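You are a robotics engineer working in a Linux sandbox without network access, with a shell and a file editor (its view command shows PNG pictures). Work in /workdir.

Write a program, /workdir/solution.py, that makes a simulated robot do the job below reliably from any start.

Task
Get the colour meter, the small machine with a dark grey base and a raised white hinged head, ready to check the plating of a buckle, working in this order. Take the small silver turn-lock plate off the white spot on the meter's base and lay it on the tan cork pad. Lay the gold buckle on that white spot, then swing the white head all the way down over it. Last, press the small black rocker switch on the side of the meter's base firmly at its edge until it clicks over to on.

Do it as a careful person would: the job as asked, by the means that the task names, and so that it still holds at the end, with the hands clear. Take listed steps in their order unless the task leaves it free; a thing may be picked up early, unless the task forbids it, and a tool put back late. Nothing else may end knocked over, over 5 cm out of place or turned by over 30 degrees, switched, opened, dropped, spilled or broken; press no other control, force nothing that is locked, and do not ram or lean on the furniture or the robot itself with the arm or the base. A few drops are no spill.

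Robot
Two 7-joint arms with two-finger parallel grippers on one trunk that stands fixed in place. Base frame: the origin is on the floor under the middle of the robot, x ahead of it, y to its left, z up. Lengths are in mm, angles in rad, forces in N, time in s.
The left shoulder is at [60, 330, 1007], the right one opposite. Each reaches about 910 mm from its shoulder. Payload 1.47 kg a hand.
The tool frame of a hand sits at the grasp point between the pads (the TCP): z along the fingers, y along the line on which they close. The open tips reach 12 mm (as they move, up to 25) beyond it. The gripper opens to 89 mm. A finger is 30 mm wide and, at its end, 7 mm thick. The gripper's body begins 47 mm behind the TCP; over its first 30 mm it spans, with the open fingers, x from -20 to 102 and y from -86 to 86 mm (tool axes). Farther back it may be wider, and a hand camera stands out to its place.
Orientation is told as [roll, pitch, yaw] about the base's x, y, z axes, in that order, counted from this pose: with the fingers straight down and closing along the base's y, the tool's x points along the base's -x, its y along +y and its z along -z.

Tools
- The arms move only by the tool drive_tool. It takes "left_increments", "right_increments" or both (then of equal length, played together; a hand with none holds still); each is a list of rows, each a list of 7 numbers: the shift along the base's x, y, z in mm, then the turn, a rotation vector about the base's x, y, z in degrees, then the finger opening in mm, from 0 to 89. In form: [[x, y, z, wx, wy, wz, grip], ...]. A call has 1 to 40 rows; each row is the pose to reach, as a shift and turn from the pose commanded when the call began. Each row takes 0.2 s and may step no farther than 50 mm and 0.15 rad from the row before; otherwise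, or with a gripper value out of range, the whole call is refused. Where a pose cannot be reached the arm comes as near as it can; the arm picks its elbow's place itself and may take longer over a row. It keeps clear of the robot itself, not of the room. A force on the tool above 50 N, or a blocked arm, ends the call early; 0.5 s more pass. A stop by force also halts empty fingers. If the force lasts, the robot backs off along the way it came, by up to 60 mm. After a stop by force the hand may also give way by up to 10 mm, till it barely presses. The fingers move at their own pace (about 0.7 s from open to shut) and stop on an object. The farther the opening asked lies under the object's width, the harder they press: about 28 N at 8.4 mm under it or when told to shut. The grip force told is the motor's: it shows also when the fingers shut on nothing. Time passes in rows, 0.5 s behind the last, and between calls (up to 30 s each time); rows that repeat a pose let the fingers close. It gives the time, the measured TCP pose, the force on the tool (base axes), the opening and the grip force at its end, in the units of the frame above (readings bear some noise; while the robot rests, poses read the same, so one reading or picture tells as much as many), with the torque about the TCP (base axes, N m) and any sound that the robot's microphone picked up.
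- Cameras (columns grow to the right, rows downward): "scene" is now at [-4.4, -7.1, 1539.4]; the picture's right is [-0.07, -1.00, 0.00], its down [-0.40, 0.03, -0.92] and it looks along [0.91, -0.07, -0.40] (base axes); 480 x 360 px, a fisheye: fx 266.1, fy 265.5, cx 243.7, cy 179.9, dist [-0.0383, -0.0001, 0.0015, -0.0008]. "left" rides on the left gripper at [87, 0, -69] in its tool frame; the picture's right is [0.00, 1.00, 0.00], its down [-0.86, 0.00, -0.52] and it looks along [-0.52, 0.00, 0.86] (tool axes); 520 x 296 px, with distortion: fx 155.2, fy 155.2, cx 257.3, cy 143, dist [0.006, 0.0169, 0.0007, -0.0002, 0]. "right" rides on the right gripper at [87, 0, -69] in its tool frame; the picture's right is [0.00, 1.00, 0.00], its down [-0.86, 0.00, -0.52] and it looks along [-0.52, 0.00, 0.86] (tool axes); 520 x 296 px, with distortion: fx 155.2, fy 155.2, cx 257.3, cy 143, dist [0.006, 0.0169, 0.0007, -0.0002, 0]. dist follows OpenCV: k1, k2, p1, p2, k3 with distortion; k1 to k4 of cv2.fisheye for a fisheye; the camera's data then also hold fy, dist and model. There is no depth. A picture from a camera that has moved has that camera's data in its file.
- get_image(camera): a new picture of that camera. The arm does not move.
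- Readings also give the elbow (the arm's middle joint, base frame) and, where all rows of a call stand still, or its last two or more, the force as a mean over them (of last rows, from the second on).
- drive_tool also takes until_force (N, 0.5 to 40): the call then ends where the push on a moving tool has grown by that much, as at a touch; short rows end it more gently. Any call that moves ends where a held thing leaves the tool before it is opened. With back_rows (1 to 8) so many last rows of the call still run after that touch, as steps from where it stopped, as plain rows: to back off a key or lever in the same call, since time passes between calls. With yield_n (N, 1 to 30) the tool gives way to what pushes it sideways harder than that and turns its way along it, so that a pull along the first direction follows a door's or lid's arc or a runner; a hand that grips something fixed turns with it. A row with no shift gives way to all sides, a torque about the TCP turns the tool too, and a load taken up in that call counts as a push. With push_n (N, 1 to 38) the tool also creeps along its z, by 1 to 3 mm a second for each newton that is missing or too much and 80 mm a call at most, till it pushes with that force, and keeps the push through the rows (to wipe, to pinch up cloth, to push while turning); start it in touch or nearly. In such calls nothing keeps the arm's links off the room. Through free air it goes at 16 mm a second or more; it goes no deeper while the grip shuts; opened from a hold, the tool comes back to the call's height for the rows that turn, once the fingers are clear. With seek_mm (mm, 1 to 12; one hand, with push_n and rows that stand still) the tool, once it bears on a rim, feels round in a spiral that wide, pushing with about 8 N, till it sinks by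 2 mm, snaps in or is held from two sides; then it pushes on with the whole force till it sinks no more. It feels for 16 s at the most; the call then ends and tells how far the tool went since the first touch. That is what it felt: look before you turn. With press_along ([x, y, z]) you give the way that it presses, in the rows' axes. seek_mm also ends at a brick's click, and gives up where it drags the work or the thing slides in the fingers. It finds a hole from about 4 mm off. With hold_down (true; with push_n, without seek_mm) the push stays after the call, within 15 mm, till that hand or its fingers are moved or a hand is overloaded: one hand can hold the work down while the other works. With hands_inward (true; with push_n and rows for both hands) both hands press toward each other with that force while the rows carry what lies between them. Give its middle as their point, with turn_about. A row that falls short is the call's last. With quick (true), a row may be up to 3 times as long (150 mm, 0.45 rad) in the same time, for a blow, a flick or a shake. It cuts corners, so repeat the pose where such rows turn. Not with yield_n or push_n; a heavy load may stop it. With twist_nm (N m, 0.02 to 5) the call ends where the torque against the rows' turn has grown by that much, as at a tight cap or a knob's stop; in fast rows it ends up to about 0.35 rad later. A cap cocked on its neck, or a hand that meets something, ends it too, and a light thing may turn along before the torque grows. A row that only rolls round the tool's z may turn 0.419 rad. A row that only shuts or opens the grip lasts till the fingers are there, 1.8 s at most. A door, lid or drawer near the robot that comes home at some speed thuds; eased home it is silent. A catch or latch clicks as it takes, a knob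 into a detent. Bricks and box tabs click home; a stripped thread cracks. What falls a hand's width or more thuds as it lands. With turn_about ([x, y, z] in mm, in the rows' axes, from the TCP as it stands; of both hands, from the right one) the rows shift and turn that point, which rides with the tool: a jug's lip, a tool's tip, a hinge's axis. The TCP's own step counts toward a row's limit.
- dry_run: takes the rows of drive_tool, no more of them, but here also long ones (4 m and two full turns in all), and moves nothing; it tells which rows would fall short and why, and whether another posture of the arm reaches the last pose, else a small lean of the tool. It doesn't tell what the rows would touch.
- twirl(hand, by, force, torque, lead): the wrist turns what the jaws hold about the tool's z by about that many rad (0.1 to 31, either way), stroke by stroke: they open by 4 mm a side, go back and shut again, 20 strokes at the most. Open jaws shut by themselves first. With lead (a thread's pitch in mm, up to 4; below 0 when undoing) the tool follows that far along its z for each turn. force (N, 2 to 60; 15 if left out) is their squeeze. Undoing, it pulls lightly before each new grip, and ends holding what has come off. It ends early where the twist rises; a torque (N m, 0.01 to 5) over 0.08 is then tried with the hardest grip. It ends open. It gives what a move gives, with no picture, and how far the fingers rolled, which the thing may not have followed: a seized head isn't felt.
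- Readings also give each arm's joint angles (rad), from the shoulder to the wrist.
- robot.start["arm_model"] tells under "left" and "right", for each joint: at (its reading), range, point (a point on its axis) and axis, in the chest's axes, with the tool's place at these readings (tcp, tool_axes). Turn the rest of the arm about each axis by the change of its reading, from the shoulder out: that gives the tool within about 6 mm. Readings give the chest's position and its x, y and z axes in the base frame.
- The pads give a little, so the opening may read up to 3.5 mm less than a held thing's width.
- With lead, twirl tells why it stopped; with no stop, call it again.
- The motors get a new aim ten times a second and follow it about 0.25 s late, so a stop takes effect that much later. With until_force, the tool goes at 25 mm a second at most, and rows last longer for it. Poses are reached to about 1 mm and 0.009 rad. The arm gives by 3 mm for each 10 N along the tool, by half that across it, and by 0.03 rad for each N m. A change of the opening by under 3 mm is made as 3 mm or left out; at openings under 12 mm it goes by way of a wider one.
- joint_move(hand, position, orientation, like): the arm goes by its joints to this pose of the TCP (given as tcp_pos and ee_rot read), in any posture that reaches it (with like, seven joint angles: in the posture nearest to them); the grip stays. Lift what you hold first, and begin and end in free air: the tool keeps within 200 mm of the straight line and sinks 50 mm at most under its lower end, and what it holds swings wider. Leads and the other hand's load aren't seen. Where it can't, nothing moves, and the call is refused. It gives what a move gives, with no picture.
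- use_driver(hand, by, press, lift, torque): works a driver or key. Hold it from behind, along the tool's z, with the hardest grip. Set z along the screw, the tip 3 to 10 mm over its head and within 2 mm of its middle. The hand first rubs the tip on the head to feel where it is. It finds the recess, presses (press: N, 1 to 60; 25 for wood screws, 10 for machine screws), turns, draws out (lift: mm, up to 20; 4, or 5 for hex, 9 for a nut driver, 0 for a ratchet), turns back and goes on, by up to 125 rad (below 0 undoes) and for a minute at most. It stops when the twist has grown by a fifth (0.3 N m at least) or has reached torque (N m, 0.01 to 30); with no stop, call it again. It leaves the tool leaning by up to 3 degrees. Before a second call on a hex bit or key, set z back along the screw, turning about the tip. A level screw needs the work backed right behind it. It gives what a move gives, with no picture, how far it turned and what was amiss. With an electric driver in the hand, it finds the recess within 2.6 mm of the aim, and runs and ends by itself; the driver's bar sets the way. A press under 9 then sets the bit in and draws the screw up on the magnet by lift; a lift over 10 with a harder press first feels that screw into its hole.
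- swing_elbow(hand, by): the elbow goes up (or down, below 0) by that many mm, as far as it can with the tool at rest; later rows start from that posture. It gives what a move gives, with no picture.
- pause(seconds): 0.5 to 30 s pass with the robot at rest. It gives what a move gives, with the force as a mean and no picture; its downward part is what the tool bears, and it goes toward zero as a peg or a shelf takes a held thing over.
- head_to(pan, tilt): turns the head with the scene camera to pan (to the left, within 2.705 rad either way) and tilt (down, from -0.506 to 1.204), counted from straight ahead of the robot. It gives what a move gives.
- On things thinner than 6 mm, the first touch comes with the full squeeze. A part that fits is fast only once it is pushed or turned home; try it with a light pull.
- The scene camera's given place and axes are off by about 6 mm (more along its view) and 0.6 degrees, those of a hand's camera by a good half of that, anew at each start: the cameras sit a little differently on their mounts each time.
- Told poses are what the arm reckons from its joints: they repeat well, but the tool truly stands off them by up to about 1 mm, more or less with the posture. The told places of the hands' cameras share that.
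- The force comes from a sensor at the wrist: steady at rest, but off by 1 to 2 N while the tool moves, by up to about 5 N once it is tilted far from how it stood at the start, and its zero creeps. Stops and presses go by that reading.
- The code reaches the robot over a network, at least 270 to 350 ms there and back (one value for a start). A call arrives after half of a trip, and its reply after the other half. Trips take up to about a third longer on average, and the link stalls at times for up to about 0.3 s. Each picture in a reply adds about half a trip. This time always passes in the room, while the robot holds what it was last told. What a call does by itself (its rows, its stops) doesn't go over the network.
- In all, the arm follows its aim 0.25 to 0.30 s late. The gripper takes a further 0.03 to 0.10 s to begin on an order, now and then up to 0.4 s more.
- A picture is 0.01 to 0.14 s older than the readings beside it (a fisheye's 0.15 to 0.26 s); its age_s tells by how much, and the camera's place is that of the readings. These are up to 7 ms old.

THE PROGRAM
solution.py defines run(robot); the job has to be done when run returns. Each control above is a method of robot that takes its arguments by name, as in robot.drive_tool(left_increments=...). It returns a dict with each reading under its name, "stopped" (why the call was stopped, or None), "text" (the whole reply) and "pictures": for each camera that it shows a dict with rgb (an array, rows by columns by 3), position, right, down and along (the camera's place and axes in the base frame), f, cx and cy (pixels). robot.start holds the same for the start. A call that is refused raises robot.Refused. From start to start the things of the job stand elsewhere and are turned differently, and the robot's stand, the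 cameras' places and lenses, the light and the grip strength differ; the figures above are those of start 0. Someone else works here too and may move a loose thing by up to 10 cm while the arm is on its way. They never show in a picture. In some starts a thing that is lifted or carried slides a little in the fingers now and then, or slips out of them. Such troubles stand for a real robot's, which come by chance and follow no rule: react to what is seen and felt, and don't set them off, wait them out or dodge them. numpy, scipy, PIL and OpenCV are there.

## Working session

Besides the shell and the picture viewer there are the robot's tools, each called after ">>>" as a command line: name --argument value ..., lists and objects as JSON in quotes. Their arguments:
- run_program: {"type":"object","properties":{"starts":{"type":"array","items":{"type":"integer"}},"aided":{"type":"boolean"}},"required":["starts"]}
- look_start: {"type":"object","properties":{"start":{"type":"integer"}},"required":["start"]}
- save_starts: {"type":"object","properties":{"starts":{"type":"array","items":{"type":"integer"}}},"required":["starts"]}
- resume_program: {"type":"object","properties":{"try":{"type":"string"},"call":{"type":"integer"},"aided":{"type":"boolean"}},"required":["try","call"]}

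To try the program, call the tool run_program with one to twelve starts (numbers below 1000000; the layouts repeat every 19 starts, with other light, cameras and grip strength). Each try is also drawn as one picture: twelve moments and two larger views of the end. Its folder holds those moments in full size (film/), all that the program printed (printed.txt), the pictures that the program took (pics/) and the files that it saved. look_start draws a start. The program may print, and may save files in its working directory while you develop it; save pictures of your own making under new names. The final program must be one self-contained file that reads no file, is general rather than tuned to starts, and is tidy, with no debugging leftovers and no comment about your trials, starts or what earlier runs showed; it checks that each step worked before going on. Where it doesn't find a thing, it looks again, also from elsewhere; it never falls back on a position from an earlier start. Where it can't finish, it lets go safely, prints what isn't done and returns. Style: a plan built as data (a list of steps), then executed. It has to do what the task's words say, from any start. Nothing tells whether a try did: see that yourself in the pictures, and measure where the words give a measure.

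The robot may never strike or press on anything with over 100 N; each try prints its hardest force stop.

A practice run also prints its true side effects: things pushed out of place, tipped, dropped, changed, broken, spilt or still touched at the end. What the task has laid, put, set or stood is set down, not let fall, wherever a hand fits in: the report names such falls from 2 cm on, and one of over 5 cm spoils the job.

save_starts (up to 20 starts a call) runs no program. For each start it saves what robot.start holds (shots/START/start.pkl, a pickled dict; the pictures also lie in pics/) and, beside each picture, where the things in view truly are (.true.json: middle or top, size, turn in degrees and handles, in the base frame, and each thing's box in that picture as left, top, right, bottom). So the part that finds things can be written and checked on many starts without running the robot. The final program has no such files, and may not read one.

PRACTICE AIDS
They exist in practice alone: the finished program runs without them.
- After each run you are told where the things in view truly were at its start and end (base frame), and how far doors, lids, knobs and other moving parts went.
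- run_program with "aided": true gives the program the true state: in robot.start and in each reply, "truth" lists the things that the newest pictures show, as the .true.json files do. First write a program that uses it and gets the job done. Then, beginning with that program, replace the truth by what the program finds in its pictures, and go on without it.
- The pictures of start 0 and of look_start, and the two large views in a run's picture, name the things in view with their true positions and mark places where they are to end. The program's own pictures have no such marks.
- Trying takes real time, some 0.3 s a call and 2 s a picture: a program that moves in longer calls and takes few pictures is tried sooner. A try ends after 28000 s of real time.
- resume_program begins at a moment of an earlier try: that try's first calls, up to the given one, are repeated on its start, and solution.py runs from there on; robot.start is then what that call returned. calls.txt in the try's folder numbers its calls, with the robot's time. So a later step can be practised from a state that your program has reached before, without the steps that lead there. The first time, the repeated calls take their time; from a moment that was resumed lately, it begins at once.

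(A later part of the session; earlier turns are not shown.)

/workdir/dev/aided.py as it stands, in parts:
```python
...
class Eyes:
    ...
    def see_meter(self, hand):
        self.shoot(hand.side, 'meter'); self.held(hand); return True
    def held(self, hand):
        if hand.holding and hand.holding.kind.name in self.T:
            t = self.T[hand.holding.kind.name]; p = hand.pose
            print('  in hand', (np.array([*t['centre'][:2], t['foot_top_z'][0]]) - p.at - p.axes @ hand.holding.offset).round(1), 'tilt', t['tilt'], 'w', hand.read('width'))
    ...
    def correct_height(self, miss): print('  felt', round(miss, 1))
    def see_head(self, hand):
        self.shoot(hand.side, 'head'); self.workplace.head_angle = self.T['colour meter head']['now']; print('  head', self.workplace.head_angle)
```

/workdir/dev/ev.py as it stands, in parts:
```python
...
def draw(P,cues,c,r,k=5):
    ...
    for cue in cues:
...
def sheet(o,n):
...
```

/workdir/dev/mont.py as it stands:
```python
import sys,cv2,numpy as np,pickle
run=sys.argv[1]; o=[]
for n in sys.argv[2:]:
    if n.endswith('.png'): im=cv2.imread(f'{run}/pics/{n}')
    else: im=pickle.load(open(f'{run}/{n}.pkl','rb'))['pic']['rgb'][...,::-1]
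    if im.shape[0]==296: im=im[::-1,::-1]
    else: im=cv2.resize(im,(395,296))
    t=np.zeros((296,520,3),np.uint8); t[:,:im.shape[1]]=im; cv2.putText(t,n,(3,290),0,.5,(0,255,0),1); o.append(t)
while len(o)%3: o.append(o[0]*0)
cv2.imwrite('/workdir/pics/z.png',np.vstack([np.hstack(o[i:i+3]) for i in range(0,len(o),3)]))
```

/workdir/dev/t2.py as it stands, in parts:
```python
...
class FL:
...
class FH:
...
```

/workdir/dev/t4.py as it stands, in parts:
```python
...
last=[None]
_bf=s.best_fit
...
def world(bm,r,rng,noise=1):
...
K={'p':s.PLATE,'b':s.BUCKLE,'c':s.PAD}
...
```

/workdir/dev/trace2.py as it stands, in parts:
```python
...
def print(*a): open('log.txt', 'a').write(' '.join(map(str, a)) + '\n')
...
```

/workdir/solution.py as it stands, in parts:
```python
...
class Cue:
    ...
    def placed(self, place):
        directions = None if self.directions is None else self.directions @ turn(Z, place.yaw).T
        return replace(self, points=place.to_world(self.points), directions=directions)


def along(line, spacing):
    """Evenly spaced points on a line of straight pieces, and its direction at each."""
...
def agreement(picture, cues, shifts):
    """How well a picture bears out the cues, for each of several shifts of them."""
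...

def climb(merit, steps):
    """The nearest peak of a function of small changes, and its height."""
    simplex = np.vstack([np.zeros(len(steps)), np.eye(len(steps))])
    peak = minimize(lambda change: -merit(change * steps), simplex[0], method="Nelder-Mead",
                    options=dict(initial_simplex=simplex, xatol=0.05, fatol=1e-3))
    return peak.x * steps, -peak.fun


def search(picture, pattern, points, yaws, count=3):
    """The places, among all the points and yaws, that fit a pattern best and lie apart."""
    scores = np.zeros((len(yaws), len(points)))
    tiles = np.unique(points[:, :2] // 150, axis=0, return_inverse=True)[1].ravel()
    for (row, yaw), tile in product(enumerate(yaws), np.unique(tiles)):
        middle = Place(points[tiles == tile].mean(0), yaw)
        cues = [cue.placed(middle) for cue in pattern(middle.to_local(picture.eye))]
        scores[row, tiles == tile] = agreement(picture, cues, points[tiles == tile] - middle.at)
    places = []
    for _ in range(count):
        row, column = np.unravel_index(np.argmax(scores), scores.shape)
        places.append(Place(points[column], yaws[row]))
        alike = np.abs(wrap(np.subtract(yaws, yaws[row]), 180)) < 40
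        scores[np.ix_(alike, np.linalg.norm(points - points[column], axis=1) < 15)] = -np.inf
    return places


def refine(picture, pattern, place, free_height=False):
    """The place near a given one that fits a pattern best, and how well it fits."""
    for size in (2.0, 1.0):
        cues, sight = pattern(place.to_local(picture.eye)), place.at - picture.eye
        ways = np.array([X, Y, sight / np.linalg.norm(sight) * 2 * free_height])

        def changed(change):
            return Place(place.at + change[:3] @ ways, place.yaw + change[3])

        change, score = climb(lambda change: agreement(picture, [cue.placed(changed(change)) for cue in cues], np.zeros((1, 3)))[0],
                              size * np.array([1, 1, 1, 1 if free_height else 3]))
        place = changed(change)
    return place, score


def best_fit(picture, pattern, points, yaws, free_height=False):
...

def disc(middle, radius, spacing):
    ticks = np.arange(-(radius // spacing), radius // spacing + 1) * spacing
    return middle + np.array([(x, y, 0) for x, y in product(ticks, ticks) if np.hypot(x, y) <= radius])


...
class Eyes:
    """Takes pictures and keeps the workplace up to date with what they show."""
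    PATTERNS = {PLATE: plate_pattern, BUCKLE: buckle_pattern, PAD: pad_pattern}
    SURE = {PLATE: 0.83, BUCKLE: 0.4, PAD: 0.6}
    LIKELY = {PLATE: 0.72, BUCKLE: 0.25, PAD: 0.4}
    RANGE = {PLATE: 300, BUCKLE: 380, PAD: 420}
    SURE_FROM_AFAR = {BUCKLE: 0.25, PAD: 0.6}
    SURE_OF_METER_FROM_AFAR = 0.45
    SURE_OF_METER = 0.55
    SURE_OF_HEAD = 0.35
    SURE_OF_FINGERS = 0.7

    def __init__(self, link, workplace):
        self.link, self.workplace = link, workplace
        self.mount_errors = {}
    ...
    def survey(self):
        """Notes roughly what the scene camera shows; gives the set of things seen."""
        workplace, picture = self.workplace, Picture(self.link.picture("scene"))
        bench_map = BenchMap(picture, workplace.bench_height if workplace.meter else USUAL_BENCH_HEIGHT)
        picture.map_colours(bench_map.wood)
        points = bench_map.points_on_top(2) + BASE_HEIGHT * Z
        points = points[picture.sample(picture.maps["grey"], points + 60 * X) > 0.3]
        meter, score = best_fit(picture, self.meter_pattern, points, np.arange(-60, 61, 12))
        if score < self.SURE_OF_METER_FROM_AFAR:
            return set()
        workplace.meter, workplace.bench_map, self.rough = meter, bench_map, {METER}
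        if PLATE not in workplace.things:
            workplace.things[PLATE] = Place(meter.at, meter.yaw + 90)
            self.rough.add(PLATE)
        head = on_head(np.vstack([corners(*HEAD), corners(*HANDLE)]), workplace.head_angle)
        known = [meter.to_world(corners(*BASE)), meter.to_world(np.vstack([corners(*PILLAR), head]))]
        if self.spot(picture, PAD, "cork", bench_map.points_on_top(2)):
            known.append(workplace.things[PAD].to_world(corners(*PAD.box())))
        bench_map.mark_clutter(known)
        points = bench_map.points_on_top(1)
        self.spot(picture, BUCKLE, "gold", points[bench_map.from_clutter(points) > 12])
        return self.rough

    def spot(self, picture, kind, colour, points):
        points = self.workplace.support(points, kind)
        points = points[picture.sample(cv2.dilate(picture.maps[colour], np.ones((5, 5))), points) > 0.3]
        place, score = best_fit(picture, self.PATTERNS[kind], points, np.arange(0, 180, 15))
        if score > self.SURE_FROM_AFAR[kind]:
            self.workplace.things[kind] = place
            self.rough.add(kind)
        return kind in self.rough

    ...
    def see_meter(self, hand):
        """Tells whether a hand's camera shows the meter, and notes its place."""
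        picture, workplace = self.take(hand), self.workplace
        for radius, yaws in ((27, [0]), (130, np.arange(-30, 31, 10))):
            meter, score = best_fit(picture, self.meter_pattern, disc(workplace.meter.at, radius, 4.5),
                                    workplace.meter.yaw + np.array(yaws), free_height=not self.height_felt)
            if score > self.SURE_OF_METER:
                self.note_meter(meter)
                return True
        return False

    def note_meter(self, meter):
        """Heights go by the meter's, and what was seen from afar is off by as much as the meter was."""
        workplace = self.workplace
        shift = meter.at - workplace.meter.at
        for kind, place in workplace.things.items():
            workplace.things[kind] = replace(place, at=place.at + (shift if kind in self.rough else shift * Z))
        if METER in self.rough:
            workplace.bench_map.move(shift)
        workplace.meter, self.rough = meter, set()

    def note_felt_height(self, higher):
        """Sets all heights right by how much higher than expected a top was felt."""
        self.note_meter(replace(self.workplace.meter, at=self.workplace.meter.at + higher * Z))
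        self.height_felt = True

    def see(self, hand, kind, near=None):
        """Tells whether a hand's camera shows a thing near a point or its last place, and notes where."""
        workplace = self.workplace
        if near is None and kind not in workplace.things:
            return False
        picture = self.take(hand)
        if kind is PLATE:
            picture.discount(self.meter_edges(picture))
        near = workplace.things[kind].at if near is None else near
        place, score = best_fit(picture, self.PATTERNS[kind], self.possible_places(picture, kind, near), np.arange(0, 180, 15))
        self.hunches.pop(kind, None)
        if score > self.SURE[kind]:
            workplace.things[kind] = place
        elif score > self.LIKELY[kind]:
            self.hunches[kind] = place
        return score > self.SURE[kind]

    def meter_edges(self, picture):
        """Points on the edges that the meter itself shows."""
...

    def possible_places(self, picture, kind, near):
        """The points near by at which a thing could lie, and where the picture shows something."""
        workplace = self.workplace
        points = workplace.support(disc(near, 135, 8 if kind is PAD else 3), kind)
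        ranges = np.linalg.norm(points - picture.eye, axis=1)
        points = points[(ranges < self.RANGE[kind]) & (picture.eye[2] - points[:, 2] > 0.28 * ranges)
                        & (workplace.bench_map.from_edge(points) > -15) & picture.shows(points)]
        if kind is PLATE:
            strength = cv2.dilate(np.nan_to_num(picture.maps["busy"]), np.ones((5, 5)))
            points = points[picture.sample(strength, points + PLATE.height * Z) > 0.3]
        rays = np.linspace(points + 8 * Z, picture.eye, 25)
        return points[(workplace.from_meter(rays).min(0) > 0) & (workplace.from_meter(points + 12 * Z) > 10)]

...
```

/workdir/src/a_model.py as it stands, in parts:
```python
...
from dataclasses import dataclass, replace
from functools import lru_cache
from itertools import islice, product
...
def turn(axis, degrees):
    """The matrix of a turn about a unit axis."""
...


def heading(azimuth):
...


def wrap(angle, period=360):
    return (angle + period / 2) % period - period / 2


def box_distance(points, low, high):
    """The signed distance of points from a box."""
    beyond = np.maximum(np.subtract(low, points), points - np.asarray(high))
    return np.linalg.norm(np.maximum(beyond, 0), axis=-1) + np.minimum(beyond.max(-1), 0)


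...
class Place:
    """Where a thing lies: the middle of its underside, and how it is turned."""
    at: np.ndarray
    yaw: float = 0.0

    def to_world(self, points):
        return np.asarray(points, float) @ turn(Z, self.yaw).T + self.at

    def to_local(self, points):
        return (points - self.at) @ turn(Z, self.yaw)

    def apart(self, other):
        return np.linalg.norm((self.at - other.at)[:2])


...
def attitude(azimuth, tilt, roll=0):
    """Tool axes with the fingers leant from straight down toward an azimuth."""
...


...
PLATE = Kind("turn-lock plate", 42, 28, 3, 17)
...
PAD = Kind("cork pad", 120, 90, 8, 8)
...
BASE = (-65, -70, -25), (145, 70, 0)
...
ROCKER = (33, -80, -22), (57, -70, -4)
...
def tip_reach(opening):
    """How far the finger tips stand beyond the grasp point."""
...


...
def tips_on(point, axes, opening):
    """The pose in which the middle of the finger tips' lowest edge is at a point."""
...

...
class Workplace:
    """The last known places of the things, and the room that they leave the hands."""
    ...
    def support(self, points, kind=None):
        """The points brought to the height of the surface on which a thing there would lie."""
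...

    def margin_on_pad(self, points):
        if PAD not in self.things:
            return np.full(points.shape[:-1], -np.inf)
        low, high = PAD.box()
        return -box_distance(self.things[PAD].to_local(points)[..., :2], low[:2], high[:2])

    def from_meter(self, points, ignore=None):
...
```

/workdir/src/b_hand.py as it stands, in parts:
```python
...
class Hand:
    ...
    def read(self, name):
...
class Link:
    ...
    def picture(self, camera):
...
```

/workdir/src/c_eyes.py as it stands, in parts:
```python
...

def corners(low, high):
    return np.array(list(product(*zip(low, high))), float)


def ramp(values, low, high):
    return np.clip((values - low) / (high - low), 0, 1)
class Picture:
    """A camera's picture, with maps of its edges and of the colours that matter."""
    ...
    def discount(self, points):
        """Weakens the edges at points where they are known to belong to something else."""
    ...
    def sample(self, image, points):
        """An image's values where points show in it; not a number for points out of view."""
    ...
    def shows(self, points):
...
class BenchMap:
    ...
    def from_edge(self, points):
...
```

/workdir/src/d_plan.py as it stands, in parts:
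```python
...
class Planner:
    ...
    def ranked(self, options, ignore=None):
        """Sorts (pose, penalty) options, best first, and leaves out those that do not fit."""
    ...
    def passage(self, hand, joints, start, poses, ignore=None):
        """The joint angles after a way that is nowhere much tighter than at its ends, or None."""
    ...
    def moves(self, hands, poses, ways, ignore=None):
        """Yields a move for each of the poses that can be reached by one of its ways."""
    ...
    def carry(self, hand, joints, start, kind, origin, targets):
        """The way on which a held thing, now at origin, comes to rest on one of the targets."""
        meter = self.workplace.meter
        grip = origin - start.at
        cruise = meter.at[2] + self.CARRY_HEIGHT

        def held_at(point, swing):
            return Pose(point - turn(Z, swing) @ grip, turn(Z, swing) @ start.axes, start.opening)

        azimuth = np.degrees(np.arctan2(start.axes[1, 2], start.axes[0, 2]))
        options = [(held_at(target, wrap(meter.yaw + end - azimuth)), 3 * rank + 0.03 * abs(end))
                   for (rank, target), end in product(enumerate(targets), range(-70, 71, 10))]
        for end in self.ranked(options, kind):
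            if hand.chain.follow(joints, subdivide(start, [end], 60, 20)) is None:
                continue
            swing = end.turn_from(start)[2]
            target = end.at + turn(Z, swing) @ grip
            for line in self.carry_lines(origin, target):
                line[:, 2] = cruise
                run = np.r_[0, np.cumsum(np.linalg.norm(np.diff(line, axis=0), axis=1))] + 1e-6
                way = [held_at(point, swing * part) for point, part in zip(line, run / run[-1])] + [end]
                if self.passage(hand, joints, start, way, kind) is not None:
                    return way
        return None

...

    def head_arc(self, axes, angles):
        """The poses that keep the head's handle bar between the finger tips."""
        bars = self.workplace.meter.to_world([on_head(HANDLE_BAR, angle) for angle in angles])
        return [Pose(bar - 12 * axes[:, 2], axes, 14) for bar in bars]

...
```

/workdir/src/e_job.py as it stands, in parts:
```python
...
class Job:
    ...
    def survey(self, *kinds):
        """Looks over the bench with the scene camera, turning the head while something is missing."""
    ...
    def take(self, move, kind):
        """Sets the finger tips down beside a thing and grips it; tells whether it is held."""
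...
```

View /workdir/pics/z.png

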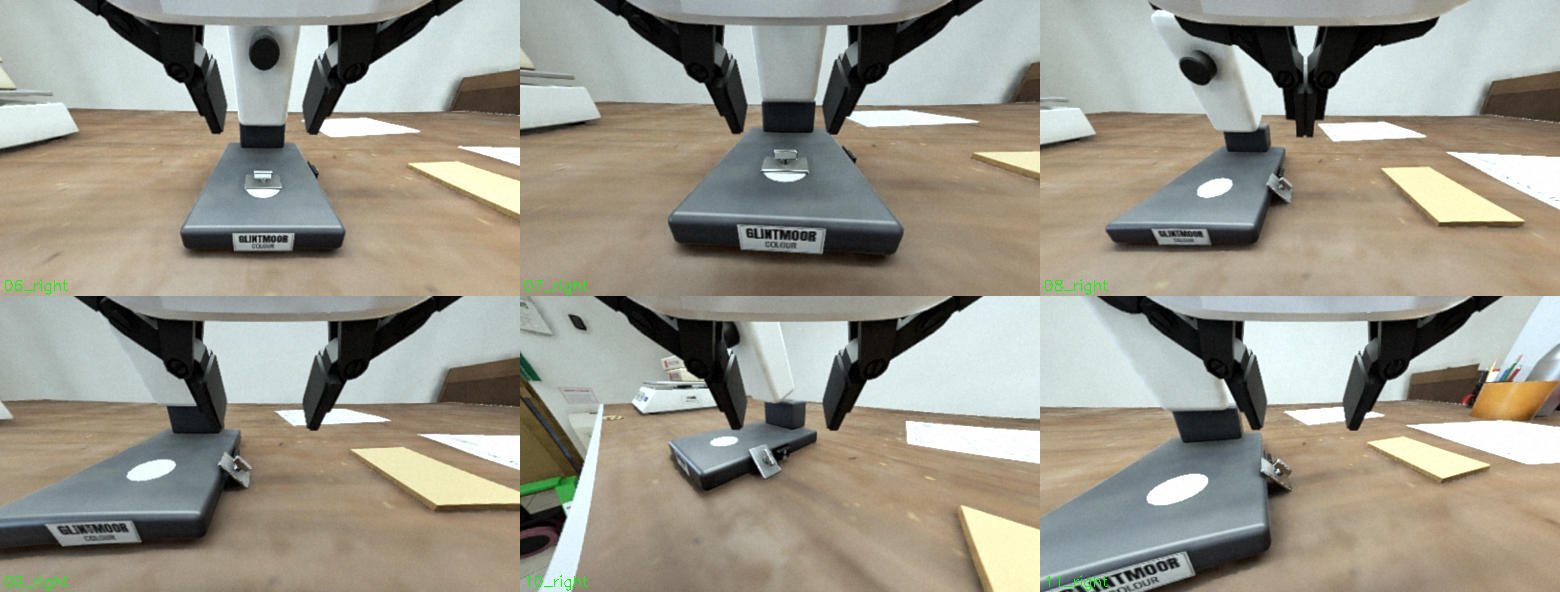

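```bash
cd /workdir && cp -r src src_bak1 && python - <<'E'
import re
def sub(f,a,b,n=1):
    s=open(f).read(); assert s.count(a)>=1,(f,a); 
    if n==1: assert s.count(a)==1,(f,a,s.count(a))
    open(f,'w').write(s.replace(a,b))
A='src/a_model.py'
sub(A,'from functools import lru_cache','from functools import cached_property, lru_cache')
sub(A,'''def wrap(angle''','''def azimuth_of(vector):
    return np.degrees(np.arctan2(vector[1], vector[0]))


def wrap(angle''')
sub(A,'''def box_distance(points''','''def corners(low, high):
    return np.array(list(product(*zip(low, high))), float)


def box_distance(points''')
sub('src/c_eyes.py','''def corners(low, high):
    return np.array(list(product(*zip(low, high))), float)


''','')
sub(A,'''    """Where a thing lies: the middle of its underside, and how it is turned."""
    at: np.ndarray
    yaw: float = 0.0

    def to_world(self, points):
        return np.asarray(points, float) @ turn(Z, self.yaw).T + self.at

    def to_local(self, points):
        return (points - self.at) @ turn(Z, self.yaw)
''','''    """Where a thing lies: the middle of its underside, its turn, and how far and which way it slopes up."""
    at: np.ndarray
    yaw: float = 0.0
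    slope: float = 0.0
    uphill: float = 0.0

    @cached_property
    def axes(self):
        level = turn(Z, self.yaw)
        return turn(heading(self.uphill - 90), self.slope) @ level if self.slope else level

    def to_world(self, points):
        return np.asarray(points, float) @ self.axes.T + self.at

    def to_local(self, points):
        return (points - self.at) @ self.axes

    def shifted(self, shift):
        return replace(self, at=self.at + shift)
''')
sub(A,'''    def margin_on_pad(self''','''    def steps(self):
        """The edges on which a thing may lean: the two ends of each one's foot, and its height."""
        bodies = [(self.meter, BASE), (self.meter, ROCKER)] + [(self.things[PAD], PAD.box())] * 1 if PAD in self.things else []
        for place, box in bodies:
            top = place.to_world(corners(*box)[[1, 5, 7, 3, 1]])
            height = top[0, 2] - self.bench_height
            for start, end in zip(top, top[1:]):
                yield start - height * Z, end - height * Z, height

    def margin_on_pad(self''')
sub(A,'''        bodies = [(self.meter, BASE), (self.meter, ROCKER)] + [(self.things[PAD], PAD.box())] * 1 if PAD in self.things else []
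''','''        bodies = [(self.meter, BASE), (self.meter, ROCKER)]
        if PAD in self.things:
            bodies.append((self.things[PAD], PAD.box()))
''')
F='src/c_find.py'
sub(F,'self.directions @ turn(Z, place.yaw).T','self.directions @ place.axes.T')
s=open(F).read()
i=s.index('def climb('); j=s.index('def disc(')
s=s[:i]+'''def climb(merit, steps):
    """The nearest peak of a function of small changes, and its height; what has no step is held."""
    ways = np.diag(steps)[np.nonzero(steps)]
    simplex = np.vstack([np.zeros(len(ways)), np.eye(len(ways))])
    peak = minimize(lambda change: -merit(change @ ways), simplex[0], method="Nelder-Mead",
                    options=dict(initial_simplex=simplex, xatol=0.05, fatol=1e-3))
    return peak.x @ ways, -peak.fun


def lying_flat(points, yaws):
    """Groups of places to try: each is one place, with the shifts that lead to others near it."""
    tiles = np.unique(points[:, :2] // 150, axis=0, return_inverse=True)[1].ravel()
    parts = [points[tiles == tile] for tile in np.unique(tiles)]
    return [(Place(part.mean(0), yaw), part - part.mean(0)) for part, yaw in product(parts, yaws)]


def leaning(kind, feet, uphill, height):
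    """Groups of places in which a thing stands on the bench and leans on a step above the given feet."""
    groups = []
    for spin, slope in product(range(0, 180, 15), (12, 20, 30, 42, 54, 66)):
        half = np.abs(heading(spin)) @ (kind.length, kind.width, 0) / 2
        run, rise, _ = half * heading(slope)
        out = min(run, (height - rise) * run / rise)
        if out > -2 and 2 * rise > 0.6 * height:
            middle = feet.mean(0) - out * heading(uphill) + rise * Z
            groups.append((Place(middle, uphill + spin, slope, uphill), feet - feet.mean(0)))
    return groups


def search(picture, pattern, groups, count=3):
    """The places in the groups that fit a pattern best and differ from each other."""
    scores = np.concatenate([agreement(picture, [cue.placed(place) for cue in pattern(place.to_local(picture.eye))], shifts)
                             for place, shifts in groups])
    owners = np.repeat(np.arange(len(groups)), [len(shifts) for _, shifts in groups])
    points = np.vstack([place.at + shifts for place, shifts in groups])
    yaws = np.array([place.yaw for place, _ in groups])[owners]
    for _ in range(count):
        best = np.argmax(scores)
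        yield replace(groups[owners[best]][0], at=points[best])
        alike = np.abs(wrap(yaws - yaws[best], 180)) < 40
        scores[alike & (np.linalg.norm(points - points[best], axis=1) < 15)] = -np.inf


def refine(picture, pattern, place, free_height):
    """The place near a given one that fits a pattern best, and how well it fits."""
    leans = place.slope > 0
    steps = np.array([1, 1, 2 * free_height, 1 if free_height else 3, 3 * leans, 4 * leans])
    for size in (2.0, 1.0):
        cues, sight = pattern(place.to_local(picture.eye)), place.at - picture.eye
        ways = np.array([X, Y, sight / np.linalg.norm(sight)])

        def changed(change):
            return Place(place.at + change[:3] @ ways, *(change[3:] + (place.yaw, place.slope, place.uphill)))

        def merit(change):
            trial = changed(change)
            return agreement(picture, [cue.placed(trial) for cue in cues], np.zeros((1, 3)))[0]

        change, score = climb(merit, size * steps)
        place = changed(change)
    return place, score


def best_fit(picture, pattern, groups, free_height=False):
    if not groups:
        return None, -np.inf
    return max((refine(picture, pattern, place, free_height) for place in search(picture, pattern, groups)),
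               key=lambda fit: fit[1])


'''+s[j:]
open(F,'w').write(s)
sub(F,'best_fit(picture, self.meter_pattern, points, np.arange(-60, 61, 12))','best_fit(picture, self.meter_pattern, lying_flat(points, range(-60, 61, 12)))')
sub(F,'best_fit(picture, self.PATTERNS[kind], points, np.arange(0, 180, 15))','best_fit(picture, self.PATTERNS[kind], lying_flat(points, self.YAWS))')
sub(F,'''            meter, score = best_fit(picture, self.meter_pattern, disc(workplace.meter.at, radius, 4.5),
                                    workplace.meter.yaw + np.array(yaws), free_height=not self.height_felt)''','''            groups = lying_flat(disc(workplace.meter.at, radius, 4.5), workplace.meter.yaw + np.array(yaws))
            meter, score = best_fit(picture, self.meter_pattern, groups, free_height=not self.height_felt)''')
sub(F,'''    SURE = {PLATE''','''    YAWS = range(0, 180, 15)
    SURE = {PLATE''')
sub(F,'''        place, score = best_fit(picture, self.PATTERNS[kind], self.possible_places(picture, kind, near), np.arange(0, 180, 15))
''','''        place, score = best_fit(picture, self.PATTERNS[kind], self.flat_places(picture, kind, near))
        if kind is not PAD:
            groups = self.leaning_places(picture, kind, *((place.at, 35) if score > self.SURE[kind] else (near, 90)))
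            aslant, other = best_fit(picture, self.PATTERNS[kind], groups)
            if other - self.LEANING_HANDICAP > score and aslant.slope > 7:
                place, score = aslant, other - self.LEANING_HANDICAP
''')
sub(F,'''    SURE_FROM_AFAR =''','''    LEANING_HANDICAP = 0.05
    SURE_FROM_AFAR =''')
s=open(F).read()
i=s.index('    def possible_places('); j=s.index('    def see_head(')
s=s[:i]+'''    def in_view(self, picture, kind, points):
        """Tells for each point whether a thing there would show well enough."""
        ranges = np.linalg.norm(points - picture.eye, axis=1)
        rays = np.linspace(points + 8 * Z, picture.eye, 25)
        return ((ranges < self.RANGE[kind]) & (picture.eye[2] - points[:, 2] > 0.28 * ranges)
                & picture.shows(points) & (self.workplace.from_meter(rays).min(0) > 0))

    def flat_places(self, picture, kind, near):
        """The places near a point in which a thing could lie flat, and where the picture shows something."""
        workplace = self.workplace
        points = workplace.support(disc(near, 135, 8 if kind is PAD else 3), kind)
        points = points[(workplace.bench_map.from_edge(points) > -15) & (workplace.from_meter(points + 12 * Z) > 10)]
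        if kind is PLATE:
            strength = cv2.dilate(np.nan_to_num(picture.maps["busy"]), np.ones((5, 5)))
            points = points[picture.sample(strength, points + PLATE.height * Z) > 0.3]
        return lying_flat(points[self.in_view(picture, kind, points)], self.YAWS)

    def leaning_places(self, picture, kind, near, radius):
        """The places near a point in which a thing could lean with its top toward the camera."""
        groups = []
        for start, end, height in self.workplace.steps():
            feet, uphill = along([start, end], 3)[0], azimuth_of(end - start) + 90
            feet = feet[(np.linalg.norm((feet - near)[:, :2], axis=1) < radius)
                        & self.in_view(picture, kind, feet - 12 * heading(uphill))]
            if len(feet):
                groups += leaning(kind, feet, uphill, height)
        eyes = [place.to_local(picture.eye) for place, _ in groups]
        return [group for group, eye in zip(groups, eyes) if eye[2] > 0.28 * np.linalg.norm(eye)]

'''+s[j:]
open(F,'w').write(s)
sub(F,'''replace(place, at=place.at + (shift if kind in self.rough else shift * Z))''','''place.shifted(shift if kind in self.rough else shift * Z)''')
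sub(F,'''replace(self.workplace.meter, at=self.workplace.meter.at + higher * Z)''','''self.workplace.meter.shifted(higher * Z)''')
P='src/d_plan.py'
sub(P,'azimuth = np.degrees(np.arctan2(start.axes[1, 2], start.axes[0, 2]))','azimuth = azimuth_of(start.axes[:, 2])')
sub(P,'''    def head_arc(self''','''    def unseat(self, hands, kind):
        """A move that puts the open fingers round a leaning thing's foot, to draw it off what it leans on."""
        workplace, options = self.workplace, []
        place = workplace.things[kind]
        uphill, rim = heading(place.uphill), place.to_world(corners(*kind.box())[::2])
        ridge = turn(heading(place.uphill - 90), place.slope) @ uphill
        line = place.to_world(kind.thickness / 2 * Z) + np.linspace(-0.5, 0.5, 21)[:, None] * np.ptp(rim @ ridge) * ridge
        below = place.at + (workplace.bench_height - place.at[2]) * Z
        for way, skew, tilt, out, play in product((0, 180), (0, -15, 15), (8, 16, 25, 35), range(0, 31, 6), (18, 11)):
            axes = attitude(place.uphill + way + skew, tilt)
            pose = tips_on(below - out * uphill, axes, np.ptp(rim @ axes[:, 1]) + play)
            across, _, deep = ((line - pose.at) @ axes).T
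            covered = np.mean((np.abs(across) < 14) & (deep < tip_reach(pose.opening) - 1))
            if covered > 0.25:
                options.append((pose, 0.2 * abs(skew) - 0.5 * play - 10 * covered))
        for move in self.moves(hands, self.ranked(options, kind), self.ways_in, kind):
            if self.passage(move.hand, move.joints, move.pose, [move.pose.shifted(-45 * uphill)], kind) is not None:
                return replace(move, stroke=-45 * uphill)
        return None

    def head_arc(self''')
E
cat dev/ev.py; sed -n 1,200p dev/t4.py
```

```text
import glob,pickle,time,sys,types,numpy as np,cv2
np.set_printoptions(precision=2,suppress=True,linewidth=200)
src=''.join(open('/workdir/src/'+f).read() for f in('a_model.py','b_hand.py','c_eyes.py','c_find.py','d_plan.py','e_job.py'))
s=types.ModuleType('s'); sys.modules['s']=s; exec(compile(src,'all','exec'),s.__dict__)
from scipy.spatial.transform import Rotation as Rot
def L(f):
    d=pickle.load(open(f,'rb')); d['T']={t['name']:t for t in d.get('truth') or []}; d['f']=f.split('runs/')[-1]
    st=d['state']; p=d['pic']
    if p['model']!='fisheye':
        d['side']=h=min(('left','right'),key=lambda h:abs(np.linalg.norm(np.array(st[h+'_tcp_pos'])-p['position'])-111))
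        d['pose']=s.Pose(np.array(st[h+'_tcp_pos']),Rot.from_euler('xyz',st[h+'_ee_rot']).as_matrix()@s.FINGERS_DOWN,st[h+'_width'])
    return d
def place(t): return s.Place(np.array([*t['centre'][:2],t['foot_top_z'][0]]),t['yaw'])
def meter(d): return s.Place(np.array(d['T']['colour meter stage']['top']),0.)
def draw(P,cues,c,r,k=5):
    uv=P.pixels(c[None])[0]; im=cv2.resize(cv2.getRectSubPix(np.ascontiguousarray(P.shot['rgb'][...,::-1]),(2*r,int(1.4*r)),tuple(map(float,uv))),None,fx=k,fy=k,interpolation=cv2.INTER_CUBIC)
    for cue in cues:
        for q in (P.pixels(cue.points)-uv+[r,int(1.4*r)/2])*k: cv2.circle(im,tuple(map(int,q)),1,(0,0,255) if cue.map=='edges' else (0,255,0) if cue.weight>0 else (255,0,0),-1)
    return im[::-1,::-1] if P.shot['model']!='fisheye' else im
def sheet(o,n):
    while len(o)%n: o.append(o[0]*0)
    cv2.imwrite('/workdir/pics/z.png',np.vstack([np.hstack(o[i:i+n]) for i in range(0,len(o),n)]))
from t2 import *
from multiprocessing import Pool
cv2.setNumThreads(1)
C=pickle.load(open('/workdir/dev/cache.pkl','rb'))
last=[None]
_bf=s.best_fit
def bf(*a,**k): last.append(a); r=_bf(*a,**k); last[0]=r; return r
s.best_fit=bf
def world(bm,r,rng,noise=1):
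    w=s.Workplace(); l=FL(); e=s.Eyes(l,w); w.bench_map=b=s.BenchMap.__new__(s.BenchMap); vars(b).update(bm)
    l.d=dict(pic=r['pic']); h=FH(dict(side=r['side'],pose=s.Pose(*r['pose']))); e.mount_errors[h.side]=r['err'] if r['err'] is not None else np.zeros(3)
    w.meter=s.Place(r['M']+noise*rng.normal(0,.7,3),0); w.head_angle=r['head']
    w.things={k:s.Place(*r['T'][k.name][:2]) for k in (s.PAD,s.PLATE,s.BUCKLE)}
    return w,e,h
K={'p':s.PLATE,'b':s.BUCKLE,'c':s.PAD}
def job(c):
    run,bm,R=c; rng=np.random.default_rng(0); out=[]; k=K[WHAT]
    for r in R:
        w,e,h=world(bm,r,rng); p=w.things[k]; P=s.Picture(r['pic']); dist=np.linalg.norm(p.at-P.eye)
        if abs(p.at[2]-w.support(p.at,k)[2])>3.5: continue
        vis=r['T'][k.name][2] and dist<MAXD and P.shows(p.to_world(s.corners(*k.box()))).all() and w.in_sight(P.eye,p.at)
        sc=m=None; t=time.time()
        if vis:
            w.things[k]=s.Place(p.at+[*rng.uniform(-50,50,2),0],0)
            e.see(h,k); m,sc=last[0]
        else:
            e.see(h,k,w.support(P.eye+P.axes[2]*120*[1,1,0]))
        t=time.time()-t
        pic,pat,pts,yaws=last[-1][:4]; del last[1:]
        fp,neg=_bf(pic,pat,pts[np.linalg.norm(pts-p.at,axis=1)>k.length*1.0],yaws)
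        if fp is None or fp.apart(p)<k.length*.6: neg=0
        out.append(dict(f=r['f'],vis=vis and m is not None,lost=vis and m is None,sc=sc,err=None if m is None else np.r_[m.at-p.at,s.wrap(m.yaw-p.yaw,180)],dist=dist,neg=neg,fp=None if fp is None else (fp.at,fp.yaw),fl=None if fp is None else w.meter.to_local(fp.at),t=t,m=None if m is None else (m.at,m.yaw),rel=w.meter.to_local(p.at)))
    return out
if __name__=='__main__':
    WHAT=sys.argv[1]; MAXD=float(sys.argv[2]) if len(sys.argv)>2 else 300
    R=sum(Pool(2).map(job,C,1),[]); pickle.dump(R,open('/tmp/R.pkl','wb'))
    print('lost',[(r['f'],r['rel'].round()) for r in R if r['lost']])
    for lo,hi in((0,190),(190,250),(250,999)):
        Q=[r for r in R if r['vis'] and lo<r['dist']<=hi]
        if not Q: continue
        E=np.array([r['err'] for r in Q]); sc=np.array([r['sc'] for r in Q]); good=(np.linalg.norm(E[:,:3],axis=1)<(12 if WHAT=='c' else 6))&(abs(E[:,3])<15)
        print(lo,len(Q),'bad',(~good).sum(),'mean',E[good].mean(0),'sd',E[good].std(0),'score',np.percentile(sc[good],[0,5,25,50]),'t %.1f'%np.mean([r['t'] for r in Q]))
        for r in [r for r,g in zip(Q,good) if not g][:10]: print('     ',r['f'],round(r['sc'],2),r['err'].round(),round(r['dist']),r['rel'].round())
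    print('neg',len(R),np.percentile([r['neg'] for r in R],[50,90,99,100]))
    for r in sorted(R,key=lambda r:-r['neg'])[:12]: print('     ',r['f'],round(r['neg'],2),r['fl'].round())
```

```bash
cd /workdir/dev && cat > t8.py <<'E'
from t4 import *
def one(f,e,w,k,near):
    d=L(f); e.link.d=d; h=FH(d); last[1:]=[]; t=time.time()
    old=dict(w.things); ok=e.see(h,k,near); p=w.things[k] if ok else e.hunches.get(k); w.things=old
    sc=[_bf(*a)[1] for a in last[1:]]
    print(f[-12:],ok,np.round(sc,2),None if p is None else (w.meter.to_local(p.at).round(1),round(p.yaw),round(p.slope),round(p.uphill)),'%.1fs'%(time.time()-t))
    P=s.Picture(d['pic'],h.pose.axes@e.mount_errors[h.side])
    return draw(P,[c.placed(p) for c in e.PATTERNS[k](p.to_local(P.eye))] if p else [],near,40,4)
if __name__=='__main__':
    run='/workdir/runs/015_start33'; l=FL(); w=s.Workplace(); e=s.Eyes(l,w); l.d=L(run+'/01_scene.pkl'); e.survey()
    l.d=L(run+'/02_right.pkl'); e.see_meter(FH(l.d)); w.things[s.PAD]=s.Place(np.array([718.,-202,1000]),6)
    sheet([one(f'{run}/{n:02d}_right.pkl',e,w,s.PLATE,np.array([693,10,1000.])) for n in (8,9,10,11,12,13,17,22,23,24,25,26)],4)
E
python t8.py
```

```text
Traceback (most recent call last):
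  File "/workdir/dev/t8.py", line 12, in <module>
    sheet([one(f'{run}/{n:02d}_right.pkl',e,w,s.PLATE,np.array([693,10,1000.])) for n in (8,9,10,11,12,13,17,22,23,24,25,26)],4)
           ~~~^^^^^^^^^^^^^^^^^^^^^^^^^^^^^^^^^^^^^^^^^^^^^^^^^^^^^^^^^^^^^^^^^
  File "/workdir/dev/t8.py", line 5, in one
    sc=[_bf(*a)[1] for a in last[1:]]
        ^^^
NameError: name '_bf' is not defined. Did you mean: 'bf'?
```

View /workdir/pics/z.png

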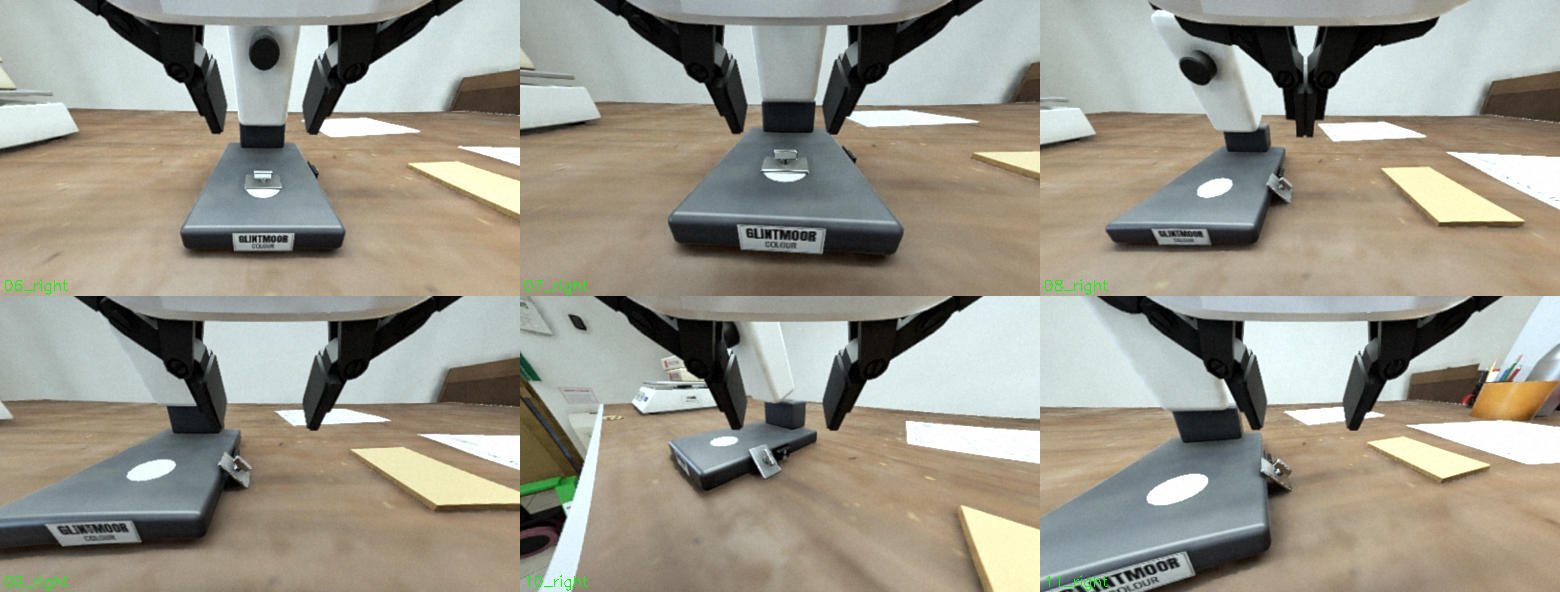

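```bash
cd /workdir/dev && sed -i 's/^from t4 import \*/from t4 import *\nfrom t4 import _bf/' t8.py && python t8.py
```

```text
08_right.pkl True [0.66 0.94] (array([ 10.9, -79.8, -10.9]), 86, 47, 81) 4.7s
09_right.pkl True [0.74 1.1 ] (array([ 10.6, -79.5, -10.9]), 88, 46, 93) 4.8s
10_right.pkl True [0.8  1.19] (array([ 11.2, -79.4, -10.9]), 88, 45, 86) 5.0s
11_right.pkl False [0.56 0.8 ] (array([  6.5, -79.8,  -9. ]), 268, 45, 86) 4.5s
12_right.pkl False [0.56 0.67] None 3.6s
13_right.pkl False [0.72 0.63] (array([ 6., 16.,  0.]), 133, 0, 0) 3.4s
17_right.pkl True [0.66 1.21] (array([ 11.5, -79.4, -10.9]), 89, 45, 89) 5.0s
22_right.pkl True [0.7  1.16] (array([  8.4, -79.9, -10.9]), 89, 44, 94) 4.7s
23_right.pkl True [0.76 1.18] (array([ 10.3, -80. , -10.9]), 88, 47, 89) 4.6s
24_right.pkl False [0.56 0.83] (array([  7. , -79.3,  -9. ]), 266, 44, 87) 4.4s
25_right.pkl False [0.55 0.68] None 4.0s
26_right.pkl False [0.76 0.62] (array([ 12.3, -17.7,   0. ]), 59, 0, 0) 3.6s
```

```bash
cd /workdir/dev && cat > t9.py <<'E'
from t4 import *
from t4 import _bf
def job(c):
    run,bm,R=c; rng=np.random.default_rng(0); out=[]; k=K[WHAT]
    for r in R[::2]:
        w,e,h=world(bm,r,rng); p=w.things[k]
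        P=e.take(h)
        if k is s.PLATE: P.discount(e.meter_edges(P))
        near=w.support(P.eye+P.axes[2]*120*[1,1,0])
        vis=np.linalg.norm(p.at-P.eye)<300 and P.shows(p.to_world(s.corners(*k.box()))).all()
        fl=s.refine(P,e.PATTERNS[k],p,False)[1] if vis else 0
        a,sc=_bf(P,e.PATTERNS[k],e.leaning_places(P,k,p.at if vis else near,90))
        if a is not None: out.append((round(sc,2),round(fl,2),r['f'],w.meter.to_local(a.at).round().tolist(),round(a.slope),round(a.apart(p))))
    return out
if __name__=='__main__':
    WHAT=sys.argv[1]
    R=sum(Pool(2).map(job,C,1),[]); print(len(R),np.percentile([r[0] for r in R],[50,90,99,100]))
    print('elsewhere'); [print(r) for r in sorted(R,reverse=True) if r[5]>25 and r[0]>e_thr[WHAT]] if (e_thr:={'p':.75,'b':.2}) else 0
    print('same'); [print(r) for r in sorted(R,reverse=True) if r[5]<=25 and r[0]>r[1]-.05]
E
time python t9.py p; time python t9.py b
```

```text
130 [0.6  0.85 1.4  1.57]
elsewhere
(np.float64(1.57), 0, '014_start29/12_meter.pkl', [2.0, -117.0, -17.0], 19, 61)
(np.float64(1.42), 0, '014_start30/12_meter.pkl', [41.0, -109.0, -17.0], 18, 74)
(np.float64(1.36), 0, '014_start32/14_meter.pkl', [31.0, -99.0, -14.0], 17, 75)
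(np.float64(1.11), 0, '010_start22/r3.pkl', [19.0, -417.0, -21.0], 31, 417)
(np.float64(0.95), np.float64(1.04), '010_start28/r1.pkl', [-68.0, 7.0, -10.0], 63, 68)
(np.float64(0.95), np.float64(0.87), '010_start22/r1.pkl', [-68.0, -2.0, -10.0], 59, 68)
(np.float64(0.89), np.float64(0.94), '010_start23/r1.pkl', [-70.0, 0.0, -8.0], 60, 69)
(np.float64(0.89), 0, '010_start28/l4.pkl', [-71.0, -0.0, -8.0], 49, 73)
(np.float64(0.87), np.float64(1.06), '010_start24/r1.pkl', [-69.0, -1.0, -10.0], 60, 69)
(np.float64(0.86), np.float64(1.14), '010_start19/r1.pkl', [-68.0, -8.0, -10.0], 61, 68)
(np.float64(0.86), np.float64(1.04), '010_start21/l1.pkl', [-69.0, 7.0, -8.0], 59, 70)
(np.float64(0.86), np.float64(0.94), '013_start21/14_meter.pkl', [110.0, -223.0, -22.0], 35, 64)
(np.float64(0.85), 0, '010_start25/l4.pkl', [-70.0, 0.0, -8.0], 58, 72)
(np.float64(0.85), 0, '010_start24/l4.pkl', [-67.0, 4.0, -10.0], 63, 69)
(np.float64(0.83), np.float64(1.01), '010_start27/r1.pkl', [-69.0, -4.0, -10.0], 61, 69)
(np.float64(0.82), np.float64(1.06), '013_start26/04_plate.pkl', [-65.0, -0.0, -8.0], 76, 65)
(np.float64(0.82), 0, '013_start25/06_pad.pkl', [-3.0, -188.0, -20.0], 18, 89)
(np.float64(0.81), np.float64(1.22), '013_start22/04_plate.pkl', [-63.0, -0.0, -8.0], 117, 63)
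(np.float64(0.77), np.float64(1.09), '010_start21/r1.pkl', [-70.0, -4.0, -10.0], 58, 70)
(np.float64(0.77), 0, '010_start22/l4.pkl', [-71.0, -2.0, -8.0], 56, 72)
(np.float64(0.76), np.float64(1.47), '013_start25/02_meter.pkl', [-66.0, 0.0, -8.0], 81, 66)
same
126 [0.11 0.2  0.8  0.86]
elsewhere
(np.float64(0.46), 0, '014_start29/12_meter.pkl', [9.0, -188.0, -20.0], -22, 440)
(np.float64(0.36), np.float64(0.6), '013_start24/04_plate.pkl', [56.0, 103.0, -15.0], 25, 31)
(np.float64(0.36), 0, '014_start31/29_plate.pkl', [47.0, -80.0, -6.0], 41, 426)
(np.float64(0.35), np.float64(0.6), '013_start24/02_meter.pkl', [53.0, 102.0, -15.0], 22, 32)
(np.float64(0.32), np.float64(0.51), '013_start24/08_meter.pkl', [55.0, 102.0, -15.0], 23, 32)
(np.float64(0.29), np.float64(0.57), '013_start21/14_meter.pkl', [37.0, -124.0, -15.0], 24, 128)
(np.float64(0.25), 0, '013_start22/06_pad.pkl', [28.0, -408.0, -19.0], 28, 544)
(np.float64(0.21), 0, '014_start32/21_plate.pkl', [-69.0, -4.0, -3.0], 110, 373)
(np.float64(0.21), 0, '014_start32/14_meter.pkl', [38.0, -103.0, -15.0], 22, 435)
same
(np.float64(0.86), np.float64(0.84), '013_start23/08_meter.pkl', [50.0, 109.0, -15.0], 9, 18)
(np.float64(0.8), np.float64(0.76), '013_start23/04_plate.pkl', [48.0, 107.0, -15.0], 9, 19)
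(np.float64(0.79), np.float64(0.75), '013_start23/02_meter.pkl', [49.0, 108.0, -15.0], 9, 19)
real	1m31.524s
user	2m56.198s
sys	0m0.601s

real	0m33.555s
user	1m2.668s
sys	0m0.579s
```

```bash
cd /workdir && python dev/mont.py runs 014_start29/12_meter 014_start30/12_meter 014_start32/14_meter 010_start22/r3 013_start21/14_meter 013_start25/06_pad 014_start31/29_plate 013_start24/04_plate 013_start23/08_meter && echo ok
```

```text
ok
```

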